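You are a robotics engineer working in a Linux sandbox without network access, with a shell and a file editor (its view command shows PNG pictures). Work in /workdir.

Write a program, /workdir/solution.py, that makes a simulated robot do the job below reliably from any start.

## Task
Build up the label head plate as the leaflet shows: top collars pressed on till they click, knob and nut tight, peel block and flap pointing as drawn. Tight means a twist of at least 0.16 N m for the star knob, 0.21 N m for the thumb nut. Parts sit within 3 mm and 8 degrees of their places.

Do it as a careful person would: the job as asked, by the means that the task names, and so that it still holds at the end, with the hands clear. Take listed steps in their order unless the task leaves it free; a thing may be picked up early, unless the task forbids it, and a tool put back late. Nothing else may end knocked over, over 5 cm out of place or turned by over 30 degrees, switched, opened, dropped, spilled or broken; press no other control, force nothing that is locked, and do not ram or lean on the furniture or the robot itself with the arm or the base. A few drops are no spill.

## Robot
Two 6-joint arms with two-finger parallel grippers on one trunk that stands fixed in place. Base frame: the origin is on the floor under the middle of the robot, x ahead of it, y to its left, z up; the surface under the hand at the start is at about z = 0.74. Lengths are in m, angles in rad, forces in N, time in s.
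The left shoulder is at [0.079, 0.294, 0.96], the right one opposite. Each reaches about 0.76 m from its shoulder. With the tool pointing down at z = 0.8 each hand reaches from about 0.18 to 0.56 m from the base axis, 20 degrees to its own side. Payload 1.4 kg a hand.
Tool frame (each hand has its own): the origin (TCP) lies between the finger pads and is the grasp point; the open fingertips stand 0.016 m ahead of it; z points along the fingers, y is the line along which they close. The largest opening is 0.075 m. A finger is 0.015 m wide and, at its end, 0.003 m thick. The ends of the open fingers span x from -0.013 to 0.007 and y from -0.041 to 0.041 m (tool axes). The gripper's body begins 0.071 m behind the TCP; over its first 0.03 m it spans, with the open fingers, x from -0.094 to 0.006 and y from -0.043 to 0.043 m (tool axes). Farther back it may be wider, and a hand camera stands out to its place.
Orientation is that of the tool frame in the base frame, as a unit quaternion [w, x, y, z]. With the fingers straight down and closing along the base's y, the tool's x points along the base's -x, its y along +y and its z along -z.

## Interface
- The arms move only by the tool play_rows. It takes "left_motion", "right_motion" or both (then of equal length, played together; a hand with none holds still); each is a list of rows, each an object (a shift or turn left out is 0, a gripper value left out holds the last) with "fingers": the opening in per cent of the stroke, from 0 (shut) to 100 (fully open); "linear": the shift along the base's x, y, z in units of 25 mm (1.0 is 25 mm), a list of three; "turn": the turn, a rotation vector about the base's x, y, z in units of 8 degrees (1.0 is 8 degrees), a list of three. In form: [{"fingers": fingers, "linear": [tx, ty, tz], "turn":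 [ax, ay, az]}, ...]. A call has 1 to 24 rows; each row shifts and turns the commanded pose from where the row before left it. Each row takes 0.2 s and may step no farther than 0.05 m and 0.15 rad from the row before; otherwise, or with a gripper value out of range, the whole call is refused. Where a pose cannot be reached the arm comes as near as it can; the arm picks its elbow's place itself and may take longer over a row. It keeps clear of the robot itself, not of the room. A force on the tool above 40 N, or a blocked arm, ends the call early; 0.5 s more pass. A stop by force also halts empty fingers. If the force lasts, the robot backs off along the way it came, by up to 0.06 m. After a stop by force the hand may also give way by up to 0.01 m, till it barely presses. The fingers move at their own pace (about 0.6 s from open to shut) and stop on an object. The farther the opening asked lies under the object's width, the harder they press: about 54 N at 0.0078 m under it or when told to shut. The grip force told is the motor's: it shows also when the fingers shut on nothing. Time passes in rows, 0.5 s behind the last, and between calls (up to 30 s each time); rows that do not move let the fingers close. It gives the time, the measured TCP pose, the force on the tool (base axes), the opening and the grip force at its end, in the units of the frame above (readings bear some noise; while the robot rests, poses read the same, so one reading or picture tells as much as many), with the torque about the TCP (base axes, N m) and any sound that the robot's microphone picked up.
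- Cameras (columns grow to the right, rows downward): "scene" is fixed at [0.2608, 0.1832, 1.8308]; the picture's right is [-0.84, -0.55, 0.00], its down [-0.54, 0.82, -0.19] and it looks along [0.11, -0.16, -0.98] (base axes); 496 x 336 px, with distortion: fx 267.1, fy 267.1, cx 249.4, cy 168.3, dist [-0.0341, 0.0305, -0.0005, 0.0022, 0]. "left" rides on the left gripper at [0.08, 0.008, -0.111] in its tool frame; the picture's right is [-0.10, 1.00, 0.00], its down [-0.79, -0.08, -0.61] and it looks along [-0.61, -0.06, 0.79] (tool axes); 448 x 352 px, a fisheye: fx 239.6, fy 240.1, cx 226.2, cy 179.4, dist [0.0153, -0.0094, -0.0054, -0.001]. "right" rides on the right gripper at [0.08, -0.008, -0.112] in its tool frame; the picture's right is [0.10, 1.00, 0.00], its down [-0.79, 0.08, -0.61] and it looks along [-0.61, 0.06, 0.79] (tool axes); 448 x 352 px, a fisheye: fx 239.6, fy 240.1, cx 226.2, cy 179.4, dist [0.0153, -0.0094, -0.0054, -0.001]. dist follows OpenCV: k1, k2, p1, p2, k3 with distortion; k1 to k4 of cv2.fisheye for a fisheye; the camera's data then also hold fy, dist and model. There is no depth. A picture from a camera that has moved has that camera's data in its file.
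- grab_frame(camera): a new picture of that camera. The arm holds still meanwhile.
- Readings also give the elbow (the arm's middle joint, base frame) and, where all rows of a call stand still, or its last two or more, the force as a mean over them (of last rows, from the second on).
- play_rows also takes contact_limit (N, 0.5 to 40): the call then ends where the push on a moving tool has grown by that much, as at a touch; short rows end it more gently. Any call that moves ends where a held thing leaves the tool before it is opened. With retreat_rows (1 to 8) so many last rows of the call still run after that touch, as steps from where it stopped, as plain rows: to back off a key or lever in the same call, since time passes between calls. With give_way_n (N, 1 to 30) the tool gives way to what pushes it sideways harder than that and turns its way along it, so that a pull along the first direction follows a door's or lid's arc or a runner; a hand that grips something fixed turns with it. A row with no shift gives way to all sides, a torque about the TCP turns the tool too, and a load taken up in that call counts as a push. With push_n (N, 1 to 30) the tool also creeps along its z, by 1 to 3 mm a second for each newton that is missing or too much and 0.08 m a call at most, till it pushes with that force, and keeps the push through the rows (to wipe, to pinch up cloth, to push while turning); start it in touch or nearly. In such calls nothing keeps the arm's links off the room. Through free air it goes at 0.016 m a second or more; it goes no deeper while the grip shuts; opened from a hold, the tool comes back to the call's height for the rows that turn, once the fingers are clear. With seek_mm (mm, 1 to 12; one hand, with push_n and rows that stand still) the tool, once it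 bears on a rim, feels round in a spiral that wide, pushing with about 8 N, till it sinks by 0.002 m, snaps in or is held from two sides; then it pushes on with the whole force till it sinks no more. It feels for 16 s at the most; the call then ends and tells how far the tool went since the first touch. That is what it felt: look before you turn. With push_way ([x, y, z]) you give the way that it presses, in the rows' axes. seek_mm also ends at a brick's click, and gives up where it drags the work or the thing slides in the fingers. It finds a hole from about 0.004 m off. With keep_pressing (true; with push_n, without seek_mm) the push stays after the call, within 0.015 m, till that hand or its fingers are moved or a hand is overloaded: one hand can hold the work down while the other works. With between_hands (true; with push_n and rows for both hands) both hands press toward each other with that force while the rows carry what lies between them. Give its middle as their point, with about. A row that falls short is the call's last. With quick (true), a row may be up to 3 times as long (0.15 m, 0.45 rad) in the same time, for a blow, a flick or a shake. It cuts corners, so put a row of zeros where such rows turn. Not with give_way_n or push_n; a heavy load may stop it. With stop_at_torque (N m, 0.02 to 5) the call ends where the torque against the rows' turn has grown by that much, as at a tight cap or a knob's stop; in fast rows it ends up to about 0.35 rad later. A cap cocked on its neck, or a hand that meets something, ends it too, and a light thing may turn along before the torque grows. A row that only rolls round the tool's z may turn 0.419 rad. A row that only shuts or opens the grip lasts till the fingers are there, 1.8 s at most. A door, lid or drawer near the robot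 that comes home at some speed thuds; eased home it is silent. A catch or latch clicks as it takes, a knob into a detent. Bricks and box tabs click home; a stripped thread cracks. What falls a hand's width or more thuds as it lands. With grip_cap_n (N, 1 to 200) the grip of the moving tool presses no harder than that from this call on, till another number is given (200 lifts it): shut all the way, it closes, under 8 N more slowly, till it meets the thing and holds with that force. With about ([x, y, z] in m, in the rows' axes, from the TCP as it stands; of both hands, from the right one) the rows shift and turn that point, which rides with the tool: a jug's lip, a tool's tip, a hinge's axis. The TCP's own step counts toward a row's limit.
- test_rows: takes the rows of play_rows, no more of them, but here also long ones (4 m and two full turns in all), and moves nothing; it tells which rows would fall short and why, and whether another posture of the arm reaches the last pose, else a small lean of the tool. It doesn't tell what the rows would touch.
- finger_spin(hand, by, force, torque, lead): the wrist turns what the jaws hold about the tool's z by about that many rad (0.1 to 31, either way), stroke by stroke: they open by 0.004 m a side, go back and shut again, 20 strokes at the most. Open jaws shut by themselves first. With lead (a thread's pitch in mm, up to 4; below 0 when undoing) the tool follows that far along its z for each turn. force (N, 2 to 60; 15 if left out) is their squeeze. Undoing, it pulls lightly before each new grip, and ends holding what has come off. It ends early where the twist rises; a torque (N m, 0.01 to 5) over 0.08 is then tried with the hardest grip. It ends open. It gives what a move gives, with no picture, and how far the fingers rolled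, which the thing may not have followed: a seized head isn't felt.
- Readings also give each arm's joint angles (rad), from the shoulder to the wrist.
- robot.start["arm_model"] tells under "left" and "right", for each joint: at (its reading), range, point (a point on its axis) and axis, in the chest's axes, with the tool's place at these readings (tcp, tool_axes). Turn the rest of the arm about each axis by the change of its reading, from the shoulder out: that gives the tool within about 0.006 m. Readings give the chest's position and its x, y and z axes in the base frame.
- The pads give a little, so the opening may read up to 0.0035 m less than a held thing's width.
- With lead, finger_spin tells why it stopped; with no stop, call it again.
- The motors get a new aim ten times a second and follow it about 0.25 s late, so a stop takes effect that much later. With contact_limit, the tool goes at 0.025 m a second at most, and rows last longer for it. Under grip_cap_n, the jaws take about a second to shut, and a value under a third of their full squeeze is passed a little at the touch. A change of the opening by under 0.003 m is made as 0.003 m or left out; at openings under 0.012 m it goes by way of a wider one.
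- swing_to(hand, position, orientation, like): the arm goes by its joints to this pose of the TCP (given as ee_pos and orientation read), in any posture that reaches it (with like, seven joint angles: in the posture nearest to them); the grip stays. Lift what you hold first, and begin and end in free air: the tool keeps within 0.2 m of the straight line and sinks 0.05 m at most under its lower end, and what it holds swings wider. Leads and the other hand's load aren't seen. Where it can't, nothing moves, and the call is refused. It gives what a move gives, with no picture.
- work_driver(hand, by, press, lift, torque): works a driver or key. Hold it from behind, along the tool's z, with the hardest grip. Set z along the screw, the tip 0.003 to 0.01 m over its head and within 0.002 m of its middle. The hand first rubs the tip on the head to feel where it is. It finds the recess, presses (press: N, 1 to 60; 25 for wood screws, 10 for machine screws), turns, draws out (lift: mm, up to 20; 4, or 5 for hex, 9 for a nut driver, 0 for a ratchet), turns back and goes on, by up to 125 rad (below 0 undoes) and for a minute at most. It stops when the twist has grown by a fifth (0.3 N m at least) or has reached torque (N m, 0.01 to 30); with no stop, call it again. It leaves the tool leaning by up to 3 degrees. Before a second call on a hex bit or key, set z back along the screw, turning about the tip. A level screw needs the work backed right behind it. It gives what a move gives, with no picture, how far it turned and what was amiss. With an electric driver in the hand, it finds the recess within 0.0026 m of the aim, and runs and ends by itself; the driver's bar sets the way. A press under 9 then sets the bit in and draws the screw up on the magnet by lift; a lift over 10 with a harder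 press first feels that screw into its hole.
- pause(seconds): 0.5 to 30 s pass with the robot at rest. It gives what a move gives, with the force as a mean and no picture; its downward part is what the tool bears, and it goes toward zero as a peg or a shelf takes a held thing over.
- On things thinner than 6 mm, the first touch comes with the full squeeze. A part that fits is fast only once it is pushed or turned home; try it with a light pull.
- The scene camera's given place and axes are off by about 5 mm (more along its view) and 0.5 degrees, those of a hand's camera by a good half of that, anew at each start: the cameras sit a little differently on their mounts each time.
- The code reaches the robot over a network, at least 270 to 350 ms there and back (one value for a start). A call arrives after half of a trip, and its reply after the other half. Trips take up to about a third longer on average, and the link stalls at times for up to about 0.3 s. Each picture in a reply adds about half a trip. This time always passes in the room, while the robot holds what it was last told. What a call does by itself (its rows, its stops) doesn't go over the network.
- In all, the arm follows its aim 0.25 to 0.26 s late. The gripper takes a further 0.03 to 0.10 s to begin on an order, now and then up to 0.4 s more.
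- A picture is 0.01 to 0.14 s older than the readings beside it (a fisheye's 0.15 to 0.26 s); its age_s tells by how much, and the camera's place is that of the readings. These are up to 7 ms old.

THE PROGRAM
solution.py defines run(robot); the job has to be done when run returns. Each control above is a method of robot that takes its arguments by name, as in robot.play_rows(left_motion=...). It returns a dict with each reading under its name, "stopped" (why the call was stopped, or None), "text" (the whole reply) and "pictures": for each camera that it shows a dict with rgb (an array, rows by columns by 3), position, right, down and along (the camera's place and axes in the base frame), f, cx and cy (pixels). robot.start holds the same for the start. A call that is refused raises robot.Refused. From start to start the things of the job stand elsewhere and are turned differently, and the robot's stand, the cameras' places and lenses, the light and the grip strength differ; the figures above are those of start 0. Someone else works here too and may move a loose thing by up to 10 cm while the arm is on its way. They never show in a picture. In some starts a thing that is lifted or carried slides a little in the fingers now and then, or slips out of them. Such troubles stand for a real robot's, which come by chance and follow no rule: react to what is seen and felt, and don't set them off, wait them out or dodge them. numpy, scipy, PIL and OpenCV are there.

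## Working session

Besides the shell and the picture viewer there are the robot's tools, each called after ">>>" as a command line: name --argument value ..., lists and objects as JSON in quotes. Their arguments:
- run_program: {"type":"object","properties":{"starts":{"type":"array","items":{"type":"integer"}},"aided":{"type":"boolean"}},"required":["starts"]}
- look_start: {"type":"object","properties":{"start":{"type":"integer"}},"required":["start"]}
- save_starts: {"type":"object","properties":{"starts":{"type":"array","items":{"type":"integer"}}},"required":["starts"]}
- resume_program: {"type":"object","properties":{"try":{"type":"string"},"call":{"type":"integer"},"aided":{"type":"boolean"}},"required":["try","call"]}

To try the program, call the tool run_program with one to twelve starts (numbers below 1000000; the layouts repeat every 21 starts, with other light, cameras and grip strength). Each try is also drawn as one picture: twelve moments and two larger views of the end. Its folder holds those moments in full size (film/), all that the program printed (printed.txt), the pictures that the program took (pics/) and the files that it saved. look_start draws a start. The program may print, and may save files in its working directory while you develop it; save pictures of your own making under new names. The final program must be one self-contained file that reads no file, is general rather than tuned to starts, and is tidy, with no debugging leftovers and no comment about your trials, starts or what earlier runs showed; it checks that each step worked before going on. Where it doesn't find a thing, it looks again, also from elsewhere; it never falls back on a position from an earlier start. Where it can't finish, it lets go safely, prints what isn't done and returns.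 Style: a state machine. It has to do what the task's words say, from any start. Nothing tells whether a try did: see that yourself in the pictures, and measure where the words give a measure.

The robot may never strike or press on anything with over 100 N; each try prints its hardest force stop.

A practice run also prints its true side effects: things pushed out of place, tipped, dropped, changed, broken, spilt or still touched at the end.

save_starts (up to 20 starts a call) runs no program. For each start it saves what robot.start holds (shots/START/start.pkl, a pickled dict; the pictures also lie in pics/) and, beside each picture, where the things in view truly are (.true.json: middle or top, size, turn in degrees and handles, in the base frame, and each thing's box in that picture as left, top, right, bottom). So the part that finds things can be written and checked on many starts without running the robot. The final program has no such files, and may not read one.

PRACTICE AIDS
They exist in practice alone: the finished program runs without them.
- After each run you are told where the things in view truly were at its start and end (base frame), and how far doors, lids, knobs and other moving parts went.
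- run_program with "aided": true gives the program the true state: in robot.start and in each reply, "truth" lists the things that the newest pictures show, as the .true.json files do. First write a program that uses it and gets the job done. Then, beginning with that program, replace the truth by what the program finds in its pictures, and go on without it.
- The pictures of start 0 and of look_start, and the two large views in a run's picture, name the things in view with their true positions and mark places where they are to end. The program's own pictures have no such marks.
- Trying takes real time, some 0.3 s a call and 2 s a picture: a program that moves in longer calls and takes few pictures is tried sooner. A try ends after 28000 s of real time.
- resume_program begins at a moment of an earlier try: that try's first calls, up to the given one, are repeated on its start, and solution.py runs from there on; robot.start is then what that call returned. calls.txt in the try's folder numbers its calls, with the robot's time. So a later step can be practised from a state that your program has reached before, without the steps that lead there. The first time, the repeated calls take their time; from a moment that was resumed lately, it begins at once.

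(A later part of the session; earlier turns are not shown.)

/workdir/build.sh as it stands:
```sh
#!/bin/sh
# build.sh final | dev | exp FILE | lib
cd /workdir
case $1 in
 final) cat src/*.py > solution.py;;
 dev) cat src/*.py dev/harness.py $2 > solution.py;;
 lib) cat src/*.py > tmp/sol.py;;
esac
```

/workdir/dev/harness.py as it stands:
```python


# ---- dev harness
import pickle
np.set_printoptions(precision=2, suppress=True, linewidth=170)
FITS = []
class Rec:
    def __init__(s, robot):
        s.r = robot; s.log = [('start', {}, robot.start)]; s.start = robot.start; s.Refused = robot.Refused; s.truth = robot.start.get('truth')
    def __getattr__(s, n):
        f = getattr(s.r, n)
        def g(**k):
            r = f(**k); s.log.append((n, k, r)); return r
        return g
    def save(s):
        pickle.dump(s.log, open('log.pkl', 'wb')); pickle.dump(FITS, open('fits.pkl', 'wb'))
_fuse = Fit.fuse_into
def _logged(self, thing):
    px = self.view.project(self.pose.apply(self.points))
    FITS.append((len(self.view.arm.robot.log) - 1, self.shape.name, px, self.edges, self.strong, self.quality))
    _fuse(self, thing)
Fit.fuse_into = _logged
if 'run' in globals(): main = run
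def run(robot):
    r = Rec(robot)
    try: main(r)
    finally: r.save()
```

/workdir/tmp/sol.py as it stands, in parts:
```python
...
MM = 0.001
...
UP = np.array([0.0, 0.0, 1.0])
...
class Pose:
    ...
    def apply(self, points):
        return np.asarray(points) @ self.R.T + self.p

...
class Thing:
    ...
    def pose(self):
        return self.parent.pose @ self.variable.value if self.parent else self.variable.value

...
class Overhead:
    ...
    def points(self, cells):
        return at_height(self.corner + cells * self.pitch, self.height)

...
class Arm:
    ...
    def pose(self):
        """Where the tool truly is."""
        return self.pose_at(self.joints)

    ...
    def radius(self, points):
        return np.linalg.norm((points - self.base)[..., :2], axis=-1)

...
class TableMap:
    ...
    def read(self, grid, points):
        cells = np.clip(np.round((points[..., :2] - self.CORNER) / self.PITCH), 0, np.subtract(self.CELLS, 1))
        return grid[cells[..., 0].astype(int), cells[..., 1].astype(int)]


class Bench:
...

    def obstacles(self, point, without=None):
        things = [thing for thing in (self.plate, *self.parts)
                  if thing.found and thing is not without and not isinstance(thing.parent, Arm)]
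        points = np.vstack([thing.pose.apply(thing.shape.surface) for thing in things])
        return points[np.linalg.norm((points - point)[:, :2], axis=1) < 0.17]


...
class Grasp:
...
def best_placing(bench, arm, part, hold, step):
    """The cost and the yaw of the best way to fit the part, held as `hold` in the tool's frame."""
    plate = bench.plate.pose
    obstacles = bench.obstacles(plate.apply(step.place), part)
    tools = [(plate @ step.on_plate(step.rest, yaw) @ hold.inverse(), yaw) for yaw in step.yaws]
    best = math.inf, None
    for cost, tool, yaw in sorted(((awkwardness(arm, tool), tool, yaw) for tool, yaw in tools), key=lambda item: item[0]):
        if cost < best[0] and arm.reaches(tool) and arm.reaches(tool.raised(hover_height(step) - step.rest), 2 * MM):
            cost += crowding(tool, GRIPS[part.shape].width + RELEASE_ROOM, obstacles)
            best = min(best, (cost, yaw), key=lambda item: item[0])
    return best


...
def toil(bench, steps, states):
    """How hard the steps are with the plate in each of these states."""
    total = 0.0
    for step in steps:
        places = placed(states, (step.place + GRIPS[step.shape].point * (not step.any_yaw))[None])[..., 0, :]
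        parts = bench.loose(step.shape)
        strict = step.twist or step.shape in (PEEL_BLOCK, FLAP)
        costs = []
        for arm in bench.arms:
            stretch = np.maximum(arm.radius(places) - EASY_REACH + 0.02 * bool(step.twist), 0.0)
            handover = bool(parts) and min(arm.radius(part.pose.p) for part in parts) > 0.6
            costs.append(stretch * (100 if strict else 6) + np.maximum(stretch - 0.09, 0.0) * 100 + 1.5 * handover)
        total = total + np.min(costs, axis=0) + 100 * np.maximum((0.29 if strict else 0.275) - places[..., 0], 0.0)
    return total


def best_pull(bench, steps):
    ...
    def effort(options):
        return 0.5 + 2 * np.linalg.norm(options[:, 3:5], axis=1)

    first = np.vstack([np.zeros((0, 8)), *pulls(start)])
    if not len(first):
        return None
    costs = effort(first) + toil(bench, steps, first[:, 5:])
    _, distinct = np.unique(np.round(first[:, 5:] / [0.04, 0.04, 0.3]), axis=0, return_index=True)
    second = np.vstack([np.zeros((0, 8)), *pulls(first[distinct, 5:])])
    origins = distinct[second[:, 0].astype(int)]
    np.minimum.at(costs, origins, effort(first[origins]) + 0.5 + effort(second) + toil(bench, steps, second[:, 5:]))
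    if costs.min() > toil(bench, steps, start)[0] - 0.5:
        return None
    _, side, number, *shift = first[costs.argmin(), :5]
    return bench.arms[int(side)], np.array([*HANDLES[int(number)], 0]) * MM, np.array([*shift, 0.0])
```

```bash
cd /workdir; sed -i 's| lib) cat src/\*.py > tmp/sol.py;;| lib) cat src/*.py > tmp/sol.$$; mv tmp/sol.$$ tmp/sol.py;;|' build.sh; python3 - <<'E'
s=open('src/60_bench.py').read()
s=s.replace('''    def obstacles(self, point, without=None):
''','''    def obstacles(self, point, without=None):
        """Points on the things that rise above this point nearby."""
''')
s=s.replace("return points[np.linalg.norm((points - point)[:, :2], axis=1) < 0.17]","return points[(np.linalg.norm((points - point)[:, :2], axis=1) < 0.17) & (points[:, 2] > point[2] + 2 * MM)]")
open('src/60_bench.py','w').write(s)
s=open('src/70_plan.py').read()
s=s.replace("bench.obstacles(plate.apply(step.place), part)","bench.obstacles(plate.apply(step.place + UP * step.seat), part)")
s=s.replace('''            handover = bool(parts) and min(arm.radius(part.pose.p) for part in parts) > 0.6
            costs.append(stretch * (100 if strict else 6) + np.maximum(stretch - 0.09, 0.0) * 100 + 1.5 * handover)
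''','''            fetching = np.mean([np.clip(15 * (arm.radius(part.pose.p) - 0.53), 0, 2) for part in parts] or [0])
            costs.append(stretch * (100 if strict else 6) + np.maximum(stretch - 0.09, 0.0) * 100 + fetching)
''')
s=s.replace("return 0.5 + 2 * np.linalg.norm(options[:, 3:5], axis=1)","return 1 + 2 * np.linalg.norm(options[:, 3:5], axis=1)")
s=s.replace("effort(first[origins]) + 0.5 + effort(second)","effort(first[origins]) + 1 + effort(second)")
open('src/70_plan.py','w').write(s)
E
(timeout 500 python3 dev/t_plan.py a 0 1 2 3 4 5 6 7 8 9 > tmp/o1.txt 2>&1 & timeout 500 python3 dev/t_plan.py b 10 11 12 13 14 15 16 17 18 19 > tmp/o2.txt 2>&1; wait); cat tmp/o1.txt tmp/o2.txt; python3 -c "
import cv2,numpy as np
a=cv2.imread('tmp/a.png');b=cv2.imread('tmp/b.png');im=np.vstack([a,b]);t=[im[r*320+40:r*320+320,c*560+40:c*560+520] for r in range(8) for c in range(3)];t=[x for x in t if x.any()]
cv2.imwrite('tmp/a.png',cv2.resize(np.vstack([np.hstack(t[i:i+4]) for i in range(0,20,4)]),None,fx=.8,fy=.8,interpolation=cv2.INTER_AREA))"
```

```text
0 62.8 r 0.18-> 2.0 | l0 l0 l0 l0 l0 l0 l0 l8 l16 r0 r0 r0 r16 r22 r33 0+2 s
1 95.0 r 0.03-> 57.9 r 0.18-> 0.0 | l0 l0 l0 l0 l0 l0 l0 l0 l0 r0 r0 r0 r0 r0 r8 0+1 s
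2 12.7 r 0.21-> 1.8 | l0 l0 l0 l0 l0 l8 l16 l16 l16 r0 r0 r0 r0 r16 r16 0+2 s
3 11.7 r 0.12-> 4.7 | l0 l0 l0 l0 l8 l22 l16 l22 l33 r0 r0 r0 r0 r0 r0 0+2 s
4 7.2 r 0.03-> 5.3 | r0 r0 r22 r8 r16 r28 r16 r28 r38 r0 r0 r0 r0 r8 r0 0+3 s
5 55.0 r 0.18-> 0.1 | l0 l0 l0 l0 l0 l0 l0 l8 l16 r0 r0 r0 r0 r16 r0 0+1 s
6 69.3 l 0.18-> 3.5 | l0 l0 l0 l0 l8 l16 l22 l22 l28 r0 r0 r0 r0 r28 r28 0+1 s
7 25.0 r 0.18-> 24.4 r 0.27-> 3.1 | l0 l0 l8 l0 l0 l16 l22 l22 l22 r0 r0 r0 r0 r8 r0 0+2 s
8 120.7 r 0.09-> 53.3 r 0.06-> 59.4 r 0.15-> 9.4 | l16 l16 l0 l16 l16 l0 l22 l22 l22 r0 r0 r0 r0 r8 r0 0+2 s
9 174.7 r 0.06-> 120.6 r 0.21-> 12.5 r 0.06-> 2.6 | l0 l0 l0 l0 l0 l8 l22 l22 l22 r0 r0 r0 r0 r22 r8 0+1 s
10 26.2 r 0.03-> 8.8 r 0.09-> 1.8 | l0 l0 l8 l0 l0 l8 l0 l8 l22 r0 r0 r0 r0 r0 r0 0+2 s
11 18.9 r 0.21-> 28.0 r 0.27-> 2.8 | l0 l0 l0 l0 l8 l8 l22 l22 l28 r0 r0 r0 r0 r22 r16 0+2 s
12 9.4 r 0.03-> 4.4 | l0 r0 r8 l0 r16 r16 l0 l16 l22 r0 r0 r0 r0 r0 r0 0+3 s
13 233.9 r 0.15-> 71.9 r 0.18-> 11.3 r 0.06-> 1.6 | l0 l0 l0 l0 l0 l8 l0 l16 l22 r0 r0 r8 r0 r28 r16 0+1 s
14 19.0 r 0.15-> 6.0 | r0 r16 r28 r0 r22 r33 r16 r28 r38 r0 r0 r0 r0 r8 r0 0+2 s
15 12.8 r 0.09-> 4.7 | l0 l8 r8 l0 l8 l22 l0 l16 l28 r0 r0 r0 r0 r0 r0 0+2 s
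16 23.1 r 0.15-> 5.1 | l0 l0 l0 l0 l0 l0 l8 l16 l16 r0 r0 r0 r0 r0 r0 0+2 s
17 33.8 r 0.15-> 5.7 | l0 l0 l0 l0 l0 l8 l0 l8 l16 r0 r0 r0 r0 r22 r16 0+2 s
18 18.1 r 0.18-> 14.6 r 0.12-> 1.6 | l0 l0 l8 l0 l0 l8 l8 l8 l8 r0 r0 r0 r0 r16 r22 0+2 s
19 12.4 r 0.06-> 7.3 | r0 r16 r33 r0 r16 r33 r0 r16 r33 r0 r0 r0 r0 r28 relay:flap 0+4 s
```

View /workdir/tmp/a.png

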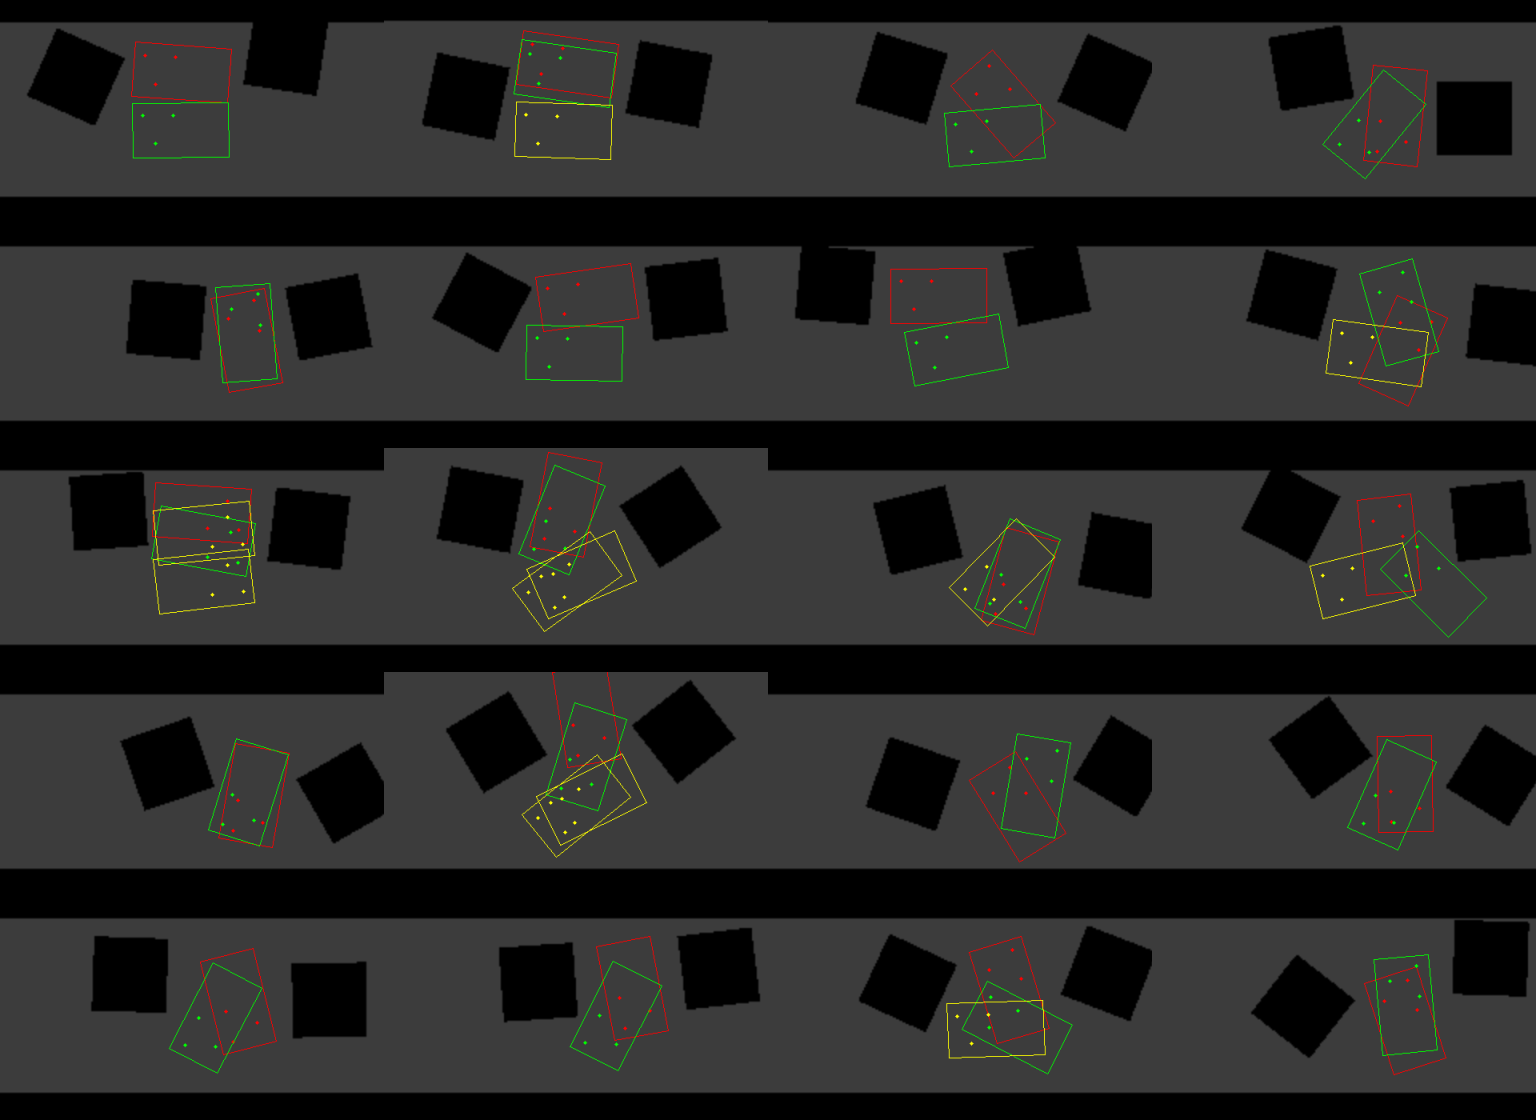

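```bash
cd /workdir; ls -la . src dev; cat build.sh; wc -l src/*; cat src/00*.py src/10_geometry.py src/20_belief.py
```

```text
.:
total 92
drwxr-xr-x 10 agent agent  4096 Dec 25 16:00 .
drwxr-xr-x 22 root  root   4096 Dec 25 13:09 ..
drwx------  3 agent agent  4096 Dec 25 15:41 .config
-rwxr-xr-x  1 agent agent   228 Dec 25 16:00 build.sh
drwxr-xr-x  2 agent agent  4096 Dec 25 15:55 dev
drwxr-xr-x  2 agent agent  4096 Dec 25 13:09 pics
drwxr-xr-x 38 agent agent  4096 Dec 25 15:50 runs
drwxr-xr-x 22 agent agent  4096 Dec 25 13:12 shots
-rw-r--r--  1 agent agent 40688 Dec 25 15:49 solution.py
drwxr-xr-x  2 agent agent  4096 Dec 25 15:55 src
drwxr-xr-x  3 agent agent  4096 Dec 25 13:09 start0
drwxr-xr-x  2 agent agent  4096 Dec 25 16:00 tmp
-rw-r--r--  1 agent agent  2868 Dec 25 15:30 tools_m.py

dev:
total 132
drwxr-xr-x  2 agent agent 4096 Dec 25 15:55 .
drwxr-xr-x 10 agent agent 4096 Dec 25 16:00 ..
-rw-r--r--  1 agent agent 1481 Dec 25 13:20 base.py
-rw-r--r--  1 agent agent 1377 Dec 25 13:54 batch.py
-rw-r--r--  1 agent agent 2961 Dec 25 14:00 batch2.py
-rw-r--r--  1 agent agent 3299 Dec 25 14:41 bias.py
-rw-r--r--  1 agent agent  501 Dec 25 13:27 cal1.py
-rw-r--r--  1 agent agent 1139 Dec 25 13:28 cal2.py
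-rw-r--r--  1 agent agent 1790 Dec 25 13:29 cal3.py
-rw-r--r--  1 agent agent 1119 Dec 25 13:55 e_cal.py
-rw-r--r--  1 agent agent  839 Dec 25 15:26 e_survey.py
-rw-r--r--  1 agent agent 1082 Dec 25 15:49 e_t.py
-rw-r--r--  1 agent agent 1103 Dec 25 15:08 e_x.py
-rw-r--r--  1 agent agent 1246 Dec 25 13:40 fing.py
-rw-r--r--  1 agent agent  923 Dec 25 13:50 harness.py
-rw-r--r--  1 agent agent 1407 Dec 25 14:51 lib.py
-rw-r--r--  1 agent agent  676 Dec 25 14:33 ov.py
-rw-r--r--  1 agent agent 2422 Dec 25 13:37 parts1.py
-rw-r--r--  1 agent agent  668 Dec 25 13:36 parts2.py
-rw-r--r--  1 agent agent 5102 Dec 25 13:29 pf.py
-rw-r--r--  1 agent agent 1313 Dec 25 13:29 posts.py
-rw-r--r--  1 agent agent 1621 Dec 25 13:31 posts2.py
-rw-r--r--  1 agent agent 1843 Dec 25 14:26 replay.py
-rw-r--r--  1 agent agent 5080 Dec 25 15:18 shapecal.py
-rw-r--r--  1 agent agent 1608 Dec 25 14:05 t_ekf.py
-rw-r--r--  1 agent agent 2367 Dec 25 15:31 t_parts.py
-rw-r--r--  1 agent agent 2428 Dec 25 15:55 t_plan.py
-rw-r--r--  1 agent agent 1360 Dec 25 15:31 t_plate.py
-rw-r--r--  1 agent agent 9822 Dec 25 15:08 x_common.py

src:
total 92
drwxr-xr-x  2 agent agent  4096 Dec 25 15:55 .
drwxr-xr-x 10 agent agent  4096 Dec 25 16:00 ..
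-rw-r--r--  1 agent agent   237 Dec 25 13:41 00_head.py
-rw-r--r--  1 agent agent  6580 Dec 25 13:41 10_geometry.py
-rw-r--r--  1 agent agent  5011 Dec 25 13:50 20_belief.py
-rw-r--r--  1 agent agent 10210 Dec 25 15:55 30_shapes.py
-rw-r--r--  1 agent agent 17297 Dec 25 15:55 40_vision.py
-rw-r--r--  1 agent agent  7672 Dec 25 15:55 50_arm.py
-rw-r--r--  1 agent agent  8692 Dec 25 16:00 60_bench.py
-rw-r--r--  1 agent agent 10504 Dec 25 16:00 70_plan.py
#!/bin/sh
# build.sh final | dev | exp FILE | lib
cd /workdir
case $1 in
 final) cat src/*.py > solution.py;;
 dev) cat src/*.py dev/harness.py $2 > solution.py;;
 lib) cat src/*.py > tmp/sol.$$; mv tmp/sol.$$ tmp/sol.py;;
esac
   10 src/00_head.py
  170 src/10_geometry.py
  119 src/20_belief.py
  191 src/30_shapes.py
  313 src/40_vision.py
  175 src/50_arm.py
  178 src/60_bench.py
  195 src/70_plan.py
 1351 total
"""Builds up the label head plate in the order of its leaflet."""

import math

import cv2
import numpy as np
from scipy.ndimage import gaussian_filter1d
from scipy.spatial import ConvexHull
from scipy.spatial.transform import Rotation

# ----------------------------------------------------------------------------------------------
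# Geometry
# ----------------------------------------------------------------------------------------------

MM = 0.001
DEG = math.pi / 180
UP = np.array([0.0, 0.0, 1.0])
TOOL_DOWN = np.diag([-1.0, 1.0, -1.0])


def rotation(vector):
    return cv2.Rodrigues(np.asarray(vector, float))[0]


def rotation_vector(matrix):
    return Rotation.from_matrix(matrix).as_rotvec()


def wrap(angle, period=2 * math.pi):
    return (angle + period / 2) % period - period / 2


def unit(vectors):
    return vectors / np.maximum(np.linalg.norm(vectors, axis=-1, keepdims=True), 1e-12)


def direction(angle):
    return np.array([math.cos(angle), math.sin(angle), 0.0])


def bearing(vector):
    return math.atan2(vector[1], vector[0])


class Pose:
    """A rigid placement: rotation matrix R and position p."""

    def __init__(self, R, p):
        self.R, self.p = np.array(R, float), np.array(p, float)

    @classmethod
    def level(cls, position, yaw=0.0):
        return cls(rotation(UP * yaw), position)

    @classmethod
    def tool(cls, position, heading, tilt=0.0):
        """Fingers down, their tips leaning by tilt towards heading, the camera on the other side."""
        return cls(rotation(UP * heading) @ rotation([0, -tilt, 0]) @ TOOL_DOWN, position)

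    def __matmul__(self, other):
        return Pose(self.R @ other.R, self.R @ other.p + self.p)

    def inverse(self):
        return Pose(self.R.T, -self.R.T @ self.p)

    def apply(self, points):
        return np.asarray(points) @ self.R.T + self.p

    def local(self, points):
        return (np.asarray(points) - self.p) @ self.R

    def shifted(self, shift):
        return Pose(self.R, self.p + shift)

    def raised(self, height):
        return self.shifted(UP * height)

    def nudged(self, twist):
        return Pose(rotation(twist[3:]) @ self.R, self.p + twist[:3])

    def twist_to(self, other):
        return np.r_[other.p - self.p, rotation_vector(other.R @ self.R.T)]

    @property
    def yaw(self):
        return bearing(self.R[:, 0])

    @property
    def lean(self):
        return math.acos(min(1.0, self.R[2, 2]))


class Solid:
    """A convex volume around the given corners."""

    def __init__(self, corners):
        self.corners = np.asarray(corners, float)
        planes = np.unique(ConvexHull(self.corners).equations.round(6), axis=0)
        self.normals, self.offsets = planes[:, :3], planes[:, 3]

    def distance(self, points):
        """A lower bound of each point's distance; negative inside."""
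        return (points @ self.normals.T + self.offsets).max(axis=-1)

    def hides(self, eye, points, margin):
        """Whether the volume, grown by margin, lies between the eye and each point."""
        start = self.normals @ eye + self.offsets - margin
        slope = (points - eye) @ self.normals.T
        crossing = -start / np.where(np.abs(slope) < 1e-12, 1e-12, slope)
        enter = np.where(slope < 0, crossing, 0.0).max(axis=-1)
        leave = np.where(slope >= 0, crossing, 1.0).min(axis=-1)
        return np.maximum(enter, 0.0) < np.minimum(leave, 1.0)


class Chain:
    """Nominal kinematics of one arm: a turret, three parallel pitch joints, a yaw and a roll."""

    JOINTS = [0, 1, 3, 4, 5, 6]

    def __init__(self, model, chest):
        self.zero = np.array(model["at"])[self.JOINTS]
        self.limits = np.array(model["range"])[self.JOINTS]
        self.points = chest.apply(np.array(model["point"])[self.JOINTS])
        self.axes = unit(np.array(model["axis"])[self.JOINTS] @ chest.R.T)
        axes = Rotation.from_matrix(np.array(model["tool_axes"]).T).as_matrix()
        self.tool = chest @ Pose(axes, model["tcp"])
        self.base = self.points[0]
        self.outward = np.cross(self.axes[1], UP)
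        wrist = self.points[5] + self.axes[5] * ((self.points[4] - self.points[5]) @ self.axes[5])
        self.wrist_in_tool = self.tool.local(wrist)
        flat = [complex((p - self.base) @ self.outward, p[2]) for p in (*self.points[1:4], wrist)]
        self.shoulder = flat[0]
        self.links = np.diff(flat)
        self.wrist_zero = self._wrist_angles(self.tool.R, self.outward)

    def frames(self, joints):
        """The tool's pose, and each joint's point and axis."""
        link, points, axes = Pose(np.eye(3), np.zeros(3)), [], []
        for point, axis, angle in zip(self.points, self.axes, joints - self.zero):
            points.append(link.apply(point))
            axes.append(link.R @ axis)
            turn = rotation(axis * angle)
            link = link @ Pose(turn, point - turn @ point)
        return link @ self.tool, np.array(points), np.array(axes)

    def forward(self, joints):
        return self.frames(joints)[0]

    @staticmethod
    def _wrist_angles(R, outward):
        """Pitch, sideways swing and roll of the tool relative to the arm's plane."""
        across = np.cross(UP, outward)
        along = R[:, 2]
        return np.array([math.atan2(along @ outward, -along[2]),
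                         math.asin(np.clip(along @ across, -1, 1)),
                         math.atan2(R[:, 0] @ across, R[:, 1] @ across)])

    def solve(self, pose):
        """Elbow-up joint angles for a pose, and the stretch that is left (below 0: out of reach)."""
        wrist = pose.apply(self.wrist_in_tool) - self.base * [1, 1, 0]
        outward = unit(wrist * [1, 1, 0])
        pitch, swing, roll = self._wrist_angles(pose.R, outward) - self.wrist_zero
        span = complex(wrist @ outward, wrist[2]) - self.shoulder - self.links[2] * np.exp(1j * pitch)
        upper, fore = np.abs(self.links[:2])
        spare = upper + fore - abs(span)
        rise = math.acos(np.clip((upper ** 2 + abs(span) ** 2 - fore ** 2) / (2 * upper * abs(span)), -1, 1))
        upper_link = span / abs(span) * np.exp(1j * rise) * upper
        first = np.angle(upper_link / self.links[0])
        second = np.angle((span - upper_link) / self.links[1])
        signs = np.sign([self.axes[0] @ UP, -1, -1, -1, self.axes[4] @ self.outward,
                         self.axes[5] @ self.tool.R[:, 2]])
        change = [wrap(bearing(outward) - bearing(self.outward)), first, second - first, pitch - second,
                  swing, roll]
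        joints = self.zero + signs * change
        joints[5] = wrap(joints[5])
        return joints, spare

    def room(self, joints):
        """The least angle to a joint's stop."""
        return min((joints - self.limits[:, 0]).min(), (self.limits[:, 1] - joints).min())


# ----------------------------------------------------------------------------------------------
# Belief: one Kalman filter over the arms' calibration and the poses of all things
# ----------------------------------------------------------------------------------------------

def spread(across, vertical, lean, yaw):
    """Standard deviations of a pose, given in mm and degrees."""
    return np.array([across * MM, across * MM, vertical * MM, lean * DEG, lean * DEG, yaw * DEG])


class Variable:
    """Six numbers of the belief: a Pose or a vector."""

    def __init__(self, value, slot):
        self.value, self.slot = value, slot

    def set(self, origin, change):
        self.value = origin.nudged(change) if isinstance(origin, Pose) else origin + change


class Belief:
    def __init__(self):
        self.variables = []
        self.covariance = np.zeros((0, 0))

    def new(self, value, sigma):
        size = len(self.covariance)
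        variable = Variable(value, slice(size, size + 6))
        self.variables.append(variable)
        self.covariance = np.pad(self.covariance, (0, 6))
        self.loosen(variable, sigma)
        return variable

    def loosen(self, variable, sigma):
        self.covariance[variable.slot, variable.slot] += np.diag(np.square(sigma))

    def fade(self, variable, kept, sigma):
        """Keeps only a share of each number's past; the rest is new and unknown by sigma."""
        self.covariance[variable.slot] *= kept[:, None]
        self.covariance[:, variable.slot] *= kept
        self.loosen(variable, sigma * np.sqrt(1 - kept ** 2))

    def reset(self, variable, value, sigma):
        variable.value = value
        self.fade(variable, np.zeros(6), sigma)

    def redefine(self, variable, function, inputs):
        """Makes the variable stand for a pose that is a function of other variables."""
        jacobian = self.jacobian(function, inputs)
        variable.value = function()
        self.covariance[variable.slot] = jacobian @ self.covariance
        self.covariance[:, variable.slot] = self.covariance @ jacobian.T

    def jacobian(self, function, inputs, step=1e-5):
        jacobian, pose = np.zeros((6, len(self.covariance))), function()
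        for variable in inputs:
            origin = variable.value
            for column, change in enumerate(np.eye(6) * step, variable.slot.start):
                variable.set(origin, change)
                jacobian[:, column] = pose.twist_to(function()) / step
            variable.value = origin
        return jacobian

    def uncertainty(self, function, inputs):
        jacobian = self.jacobian(function, inputs)
        return jacobian @ self.covariance @ jacobian.T

    def fuse(self, function, inputs, measured, information, slope=np.zeros(6)):
        """Takes in a measurement of a pose, whose cost is quadratic in the twist from `measured`."""
        origins = [variable.value for variable in self.variables]
        change = np.zeros(len(self.covariance))
        for _ in range(2):
            jacobian = self.jacobian(function, inputs)
            shared = self.covariance @ jacobian.T
            gain = shared @ np.linalg.inv(np.eye(6) + information @ jacobian @ shared)
            change = -gain @ (slope + information @ (measured.twist_to(function()) - jacobian @ change))
            for variable, origin in zip(self.variables, origins):
                variable.set(origin, change[variable.slot])
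        self.covariance -= gain @ information @ shared.T
        self.covariance = (self.covariance + self.covariance.T) / 2


class Thing:
    """A rigid thing that stands free, sits on another thing or is held by an arm."""

    def __init__(self, shape, belief):
        self.shape, self.belief = shape, belief
        self.variable = belief.new(Pose.level(np.zeros(3)), np.zeros(6))
        self.parent = None
        self.found = False

    @property
    def pose(self):
        return self.parent.pose @ self.variable.value if self.parent else self.variable.value

    @property
    def inputs(self):
        return {self.variable} | (self.parent.inputs if self.parent else set())

    def put(self, pose, sigma, parent=None):
        self.parent, self.found = parent, True
        self.belief.reset(self.variable, pose, sigma)

    def attach(self, parent):
        """Hands the thing over to another parent, right where it is."""
        if parent:
            self.belief.redefine(self.variable, lambda: parent.pose.inverse() @ self.pose,
                                 self.inputs | parent.inputs)
        else:
            self.belief.redefine(self.variable, lambda: self.pose, self.inputs)
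        self.parent = parent

    def loosen(self, sigma):
        self.belief.loosen(self.variable, sigma)

    def constrain(self, pose, sigma):
        """Takes in what is known of the pose in the parent's frame; an infinite sigma leaves it open."""
        self.belief.fuse(lambda: self.variable.value, {self.variable}, pose, np.diag(1 / np.square(sigma)))
```

```bash
cd /workdir; cat src/30_shapes.py
```

```text
# ----------------------------------------------------------------------------------------------
# Shapes (sizes in mm; a part's origin is under the middle of its hole, the plate's on its top face)
# ----------------------------------------------------------------------------------------------

TABLE = 0.740
TRAY_FLOOR = TABLE + 4 * MM
PLATE_TOP = TABLE + 15 * MM


def circle(diameter, x=0.0, y=0.0, sides=28):
    angles = np.arange(sides) * 2 * math.pi / sides
    return np.c_[np.cos(angles), np.sin(angles)] * diameter / 2 / math.cos(math.pi / sides) + [x, y]


def star(radius, swell, lobes, sides=40):
    angles = np.arange(sides) * 2 * math.pi / sides
    return np.c_[np.cos(angles), np.sin(angles)] * (radius + swell * np.cos(lobes * angles))[:, None]


def rectangle(length, width, x=0.0, y=0.0):
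    return np.array([[-1, -1], [1, -1], [1, 1], [-1, 1]]) * [length / 2, width / 2] + [x, y]


def at_height(points, height):
    return np.c_[points[:, :2], np.full(len(points), height)]


def trace(corners, spacing):
    """Evenly spaced points on a counter-clockwise polygon, with their outward normals."""
    points, normals = [], []
    for start, end in zip(corners, np.roll(corners, -1, axis=0)):
        count = max(1, round(np.linalg.norm(end - start) / spacing))
        points += [start + (end - start) * (k + 0.5) / count for k in range(count)]
        normals += [np.cross(unit(end - start), UP)] * count
    return np.array(points), np.array(normals)


def ring_edges(points, normals, soft):
    return points, normals, np.cross(UP, normals), np.full(len(points), soft)


class Prism(Solid):
    def __init__(self, outline, low, high, bevel=0.0, spacing=2.5):
        outline = np.asarray(outline, float) * MM
        self.low, self.high, self.bevel = low * MM, high * MM, bevel * MM
        self.top = at_height(outline, self.high)
        super().__init__(np.r_[self.top, at_height(outline, self.low)])
        self.rim, self.outward = trace(self.top, spacing * MM)
        self.side_normals = np.cross(unit(np.roll(self.top, -1, axis=0) - self.top), UP)
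        self.levels = np.arange(self.low + spacing * MM, self.high - spacing * MM / 2, spacing * MM)

    def edges(self, eye, creases):
        """Points, outward normals and tangents of the edges that show, and which are bevels seen face on."""
        sight = eye - self.rim
        frontal = (sight * self.outward).sum(axis=1, keepdims=True)
        facing = frontal[:, 0] > 0
        upper = self.rim - self.bevel * np.where(frontal + sight[:, 2:] < 0, self.outward, UP)
        lower = at_height(self.rim, self.low) - self.bevel * np.where(frontal > sight[:, 2:], self.outward, -UP)
        middle = self.rim - self.bevel * (self.outward + UP) / 2
        found = [ring_edges(upper[~facing], self.outward[~facing], False),
                 ring_edges(lower[facing], self.outward[facing], False),
                 ring_edges(middle[facing & creases], self.outward[facing & creases], True)]
        front = ((eye - self.top) * self.side_normals).sum(axis=1) > 0
        for k in np.flatnonzero(front != np.roll(front, 1)):
            count = len(self.levels)
            normal = unit(self.side_normals[k] + self.side_normals[k - 1])
            found.append((np.c_[np.tile(self.top[k, :2], (count, 1)), self.levels],
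                          np.tile(normal, (count, 1)), np.tile(UP, (count, 1)), np.zeros(count, bool)))
        return map(np.concatenate, zip(*found))


class Shape:
    """Prisms with holes in their top. `period` is the turn after which it looks the same, and
    `colour` its brightness, warmth and greenness relative to the table."""

    def __init__(self, name, prisms, holes=(), period=0.0, colour=None, creases=True, extras=()):
        self.name, self.prisms, self.period, self.creases = name, prisms, period * DEG, creases
        self.colour = colour
        self.solids = prisms + list(extras)
        self.height = max(prism.high for prism in prisms)
        self.holes = [ring_edges(*trace(at_height(hole * MM, self.height - prisms[-1].bevel / 2), 2 * MM), True)
                      for hole in holes]
        self.corners = np.vstack([solid.corners for solid in self.solids])
        self.surface = np.vstack([at_height(prism.rim[::2], level) for prism in self.solids
                                  for level in np.arange(prism.high, max(prism.low, -MM), -10 * MM)])
        self.middle = (self.corners.min(axis=0) + self.corners.max(axis=0)) / 2
        self.radius = np.linalg.norm(self.corners[:, :2], axis=1).max()

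    def edges(self, eye):
        found = list(self.holes)
        for prism in self.prisms:
            points, normals, tangents, soft = prism.edges(eye, self.creases)
            shown = np.ones(len(points), bool)
            for other in self.solids:
                if other is not prism:
                    beside = at_height(points + normals * MM, 0) + UP * np.clip(
                        points[:, 2:], prism.low + MM, prism.high - MM)
                    shown &= ~other.hides(eye, points, -0.2 * MM) & (other.distance(beside) > 0)
            found.append((points[shown], normals[shown], tangents[shown], soft[shown]))
        return map(np.concatenate, zip(*found))


POSTS = [(-118, 46), (-78, -42), (-22, 46)]
PIN, STUD, FLAP_POST, SHAFT = (-4, -44), (50, -44), (116, -44), (92, 42)
DIGITS = [(-91.2, 28.8), (-51.3, -61.1), (4.8, 27.4)]

PLATE = Shape("plate", [Prism(rectangle(300, 170), -10, 0, spacing=5)], creases=False, period=360, extras=[
    *(Prism(circle(10, *post, sides=8), 0, 53) for post in POSTS),
    Prism(circle(8, *PIN, sides=8), 0, 25.5), Prism(circle(8, *STUD, sides=8), 0, 33),
    Prism(rectangle(8, 8, *FLAP_POST), 0, 29.5),
    Prism(rectangle(12, 12, *SHAFT), 0, 33), Prism(circle(8, *SHAFT, sides=8), 33, 53)])
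FLAT_COLLAR = Shape("flat collar", [Prism(circle(36.2), 0, 12, bevel=0.5)], [circle(10.6, sides=16)],
                    colour=(0.72, 0.08, -0.09))
GUIDE_ROLLER = Shape("guide roller", [Prism(circle(23), 0, 26, bevel=0.5)], [circle(10.6, sides=16)],
                     colour=(-1.05, 0.04, -0.09))
CLIP_COLLAR = Shape("clip-on collar", [Prism(circle(36), 0, 5), Prism(circle(22), 5, 19, bevel=0.6)],
                    colour=(0.55, 0.08, -0.09))
DRIVE_ROLLER = Shape("drive roller", [Prism(circle(44), 0, 34)], [rectangle(13, 13)],
                     period=90, colour=(0.0, -0.41, -0.01))
CLAMP_DISC = Shape("clamp disc", [Prism(circle(34.3), 0, 9, bevel=0.65)], [circle(8.8, sides=16)],
                   colour=(0.36, 0.06, -0.08))
STAR_KNOB = Shape("star knob", [Prism(circle(14), 0, 8), Prism(star(17, 2, 5), 8, 19, bevel=0.55)],
                  [circle(11.3, sides=16)], period=72, colour=(-0.75, 0.07, -0.09))
PEEL_BLOCK = Shape("peel block",
                   [Prism([(-18, -12.25), (89.5, -12.25), (89.5, -6), (68, 12.25), (-18, 12.25)], 0, 18)],
                   [circle(8.4, sides=16), circle(8.4, 54, sides=16)], period=360, colour=(0.04, 0.10, -0.09))
THUMB_NUT = Shape("thumb nut", [Prism(circle(16), 0, 6), Prism(circle(27.3), 6, 16)], [circle(9, sides=16)],
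                  colour=(-0.18, 0.46, 0.02))
FLAP = Shape("flap", [Prism(rectangle(40.5, 3, 30.25), 1, 25), Prism(circle(21.9), 0, 26, bevel=0.5)],
             [rectangle(8.5, 8.5)], period=360, colour=(0.15, 0.25, -0.11))

FINGER = np.array([(7, 0, 16), (7, 3, 16), (-5, 0, 16), (-5, 3, 16), (7, 25, -54), (7, 25, -70), (7, 0, -70),
                   (-60, 0, -60), (-60, 25, -60), (-20, 0, -3)]) * MM
FINGERS = [Solid(FINGER), Solid(FINGER * [1, -1, 1])]
PALM = Solid(np.array([(x, y, z) for x in (-94, 8) for y in (-62, 62) for z in (-64, -170)]) * MM)
HAND_CAMERA = Solid(np.array([(x, y, z) for x in (62, 100) for y in (-22, 22) for z in (-102, -140)]) * MM)
PAD = np.array([0, 0, 10]) * MM


def hand_solids(tool, gap):
    half = tool.R[:, 1] * gap / 2
    return [(FINGERS[0], tool.shifted(half)), (FINGERS[1], tool.shifted(-half)), (PALM, tool)]


def grip_at(point, heading, tilt=0.0):
    """The tool's pose with the ends of its pads on both sides of the point."""
    tool = Pose.tool(point, heading, tilt)
    return tool.shifted(-tool.R @ PAD)


class Grip:
    """Where a shape is taken, what the opening then reads, and the headings that suit it (None: any)."""

    def __init__(self, x, height, width, headings=None):
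        self.point, self.width = np.array([x, 0, height]) * MM, width * MM
        self.headings = headings and np.array(headings) * DEG


GRIPS = {FLAT_COLLAR: Grip(0, 8, 34.3), GUIDE_ROLLER: Grip(0, 17, 21.5), CLIP_COLLAR: Grip(0, 15, 20.8),
         DRIVE_ROLLER: Grip(0, 22, 42.8), CLAMP_DISC: Grip(0, 7.5, 32), STAR_KNOB: Grip(0, 13, 34.4),
         PEEL_BLOCK: Grip(27, 11, 23.6, [0, 180]), THUMB_NUT: Grip(0, 11, 26.5),
         FLAP: Grip(0, 16, 20.8, [0, 180, 20, -20, 160, -160, 36, -36, 144, -144])}


class Step:
    """One step of the leaflet. The part meets posts at the heights `entries`, slides down to `rest`
    and ends at `seat`. `yaws` are the turns on the plate that are right (None: any)."""

    def __init__(self, shape, place, entries, seat, rest=None, yaws=None, clicks=False, twist=None):
        self.shape, self.place, self.entries = shape, np.array([*place, 0]) * MM, np.array(entries) * MM
        self.seat, self.rest = seat * MM, (seat if rest is None else rest) * MM
        self.any_yaw = yaws is None
        self.yaws = np.array(range(0, 360, 10) if yaws is None else yaws) * DEG
        self.clicks, self.twist = clicks, twist

    def on_plate(self, height, yaw=0.0):
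        return Pose.level(self.place + UP * height, yaw)


THREAD_PITCH = 1.25 * MM
LEAFLET = [*(Step(FLAT_COLLAR, post, [53], 0) for post in POSTS),
           *(Step(GUIDE_ROLLER, post, [53], 12) for post in POSTS),
           *(Step(CLIP_COLLAR, post, [53], 38, rest=39, clicks=True) for post in POSTS),
           Step(DRIVE_ROLLER, SHAFT, [53, 33], 0, yaws=[0, 90, 180, 270]),
           Step(CLAMP_DISC, SHAFT, [53], 34),
           Step(STAR_KNOB, SHAFT, [53], 43, rest=51, twist=0.16),
           Step(PEEL_BLOCK, PIN, [33, 25.5], 0, yaws=[0]),
           Step(THUMB_NUT, STUD, [33], 18, rest=25, twist=0.21),
           Step(FLAP, FLAP_POST, [29.5], 0, yaws=[0])]
```

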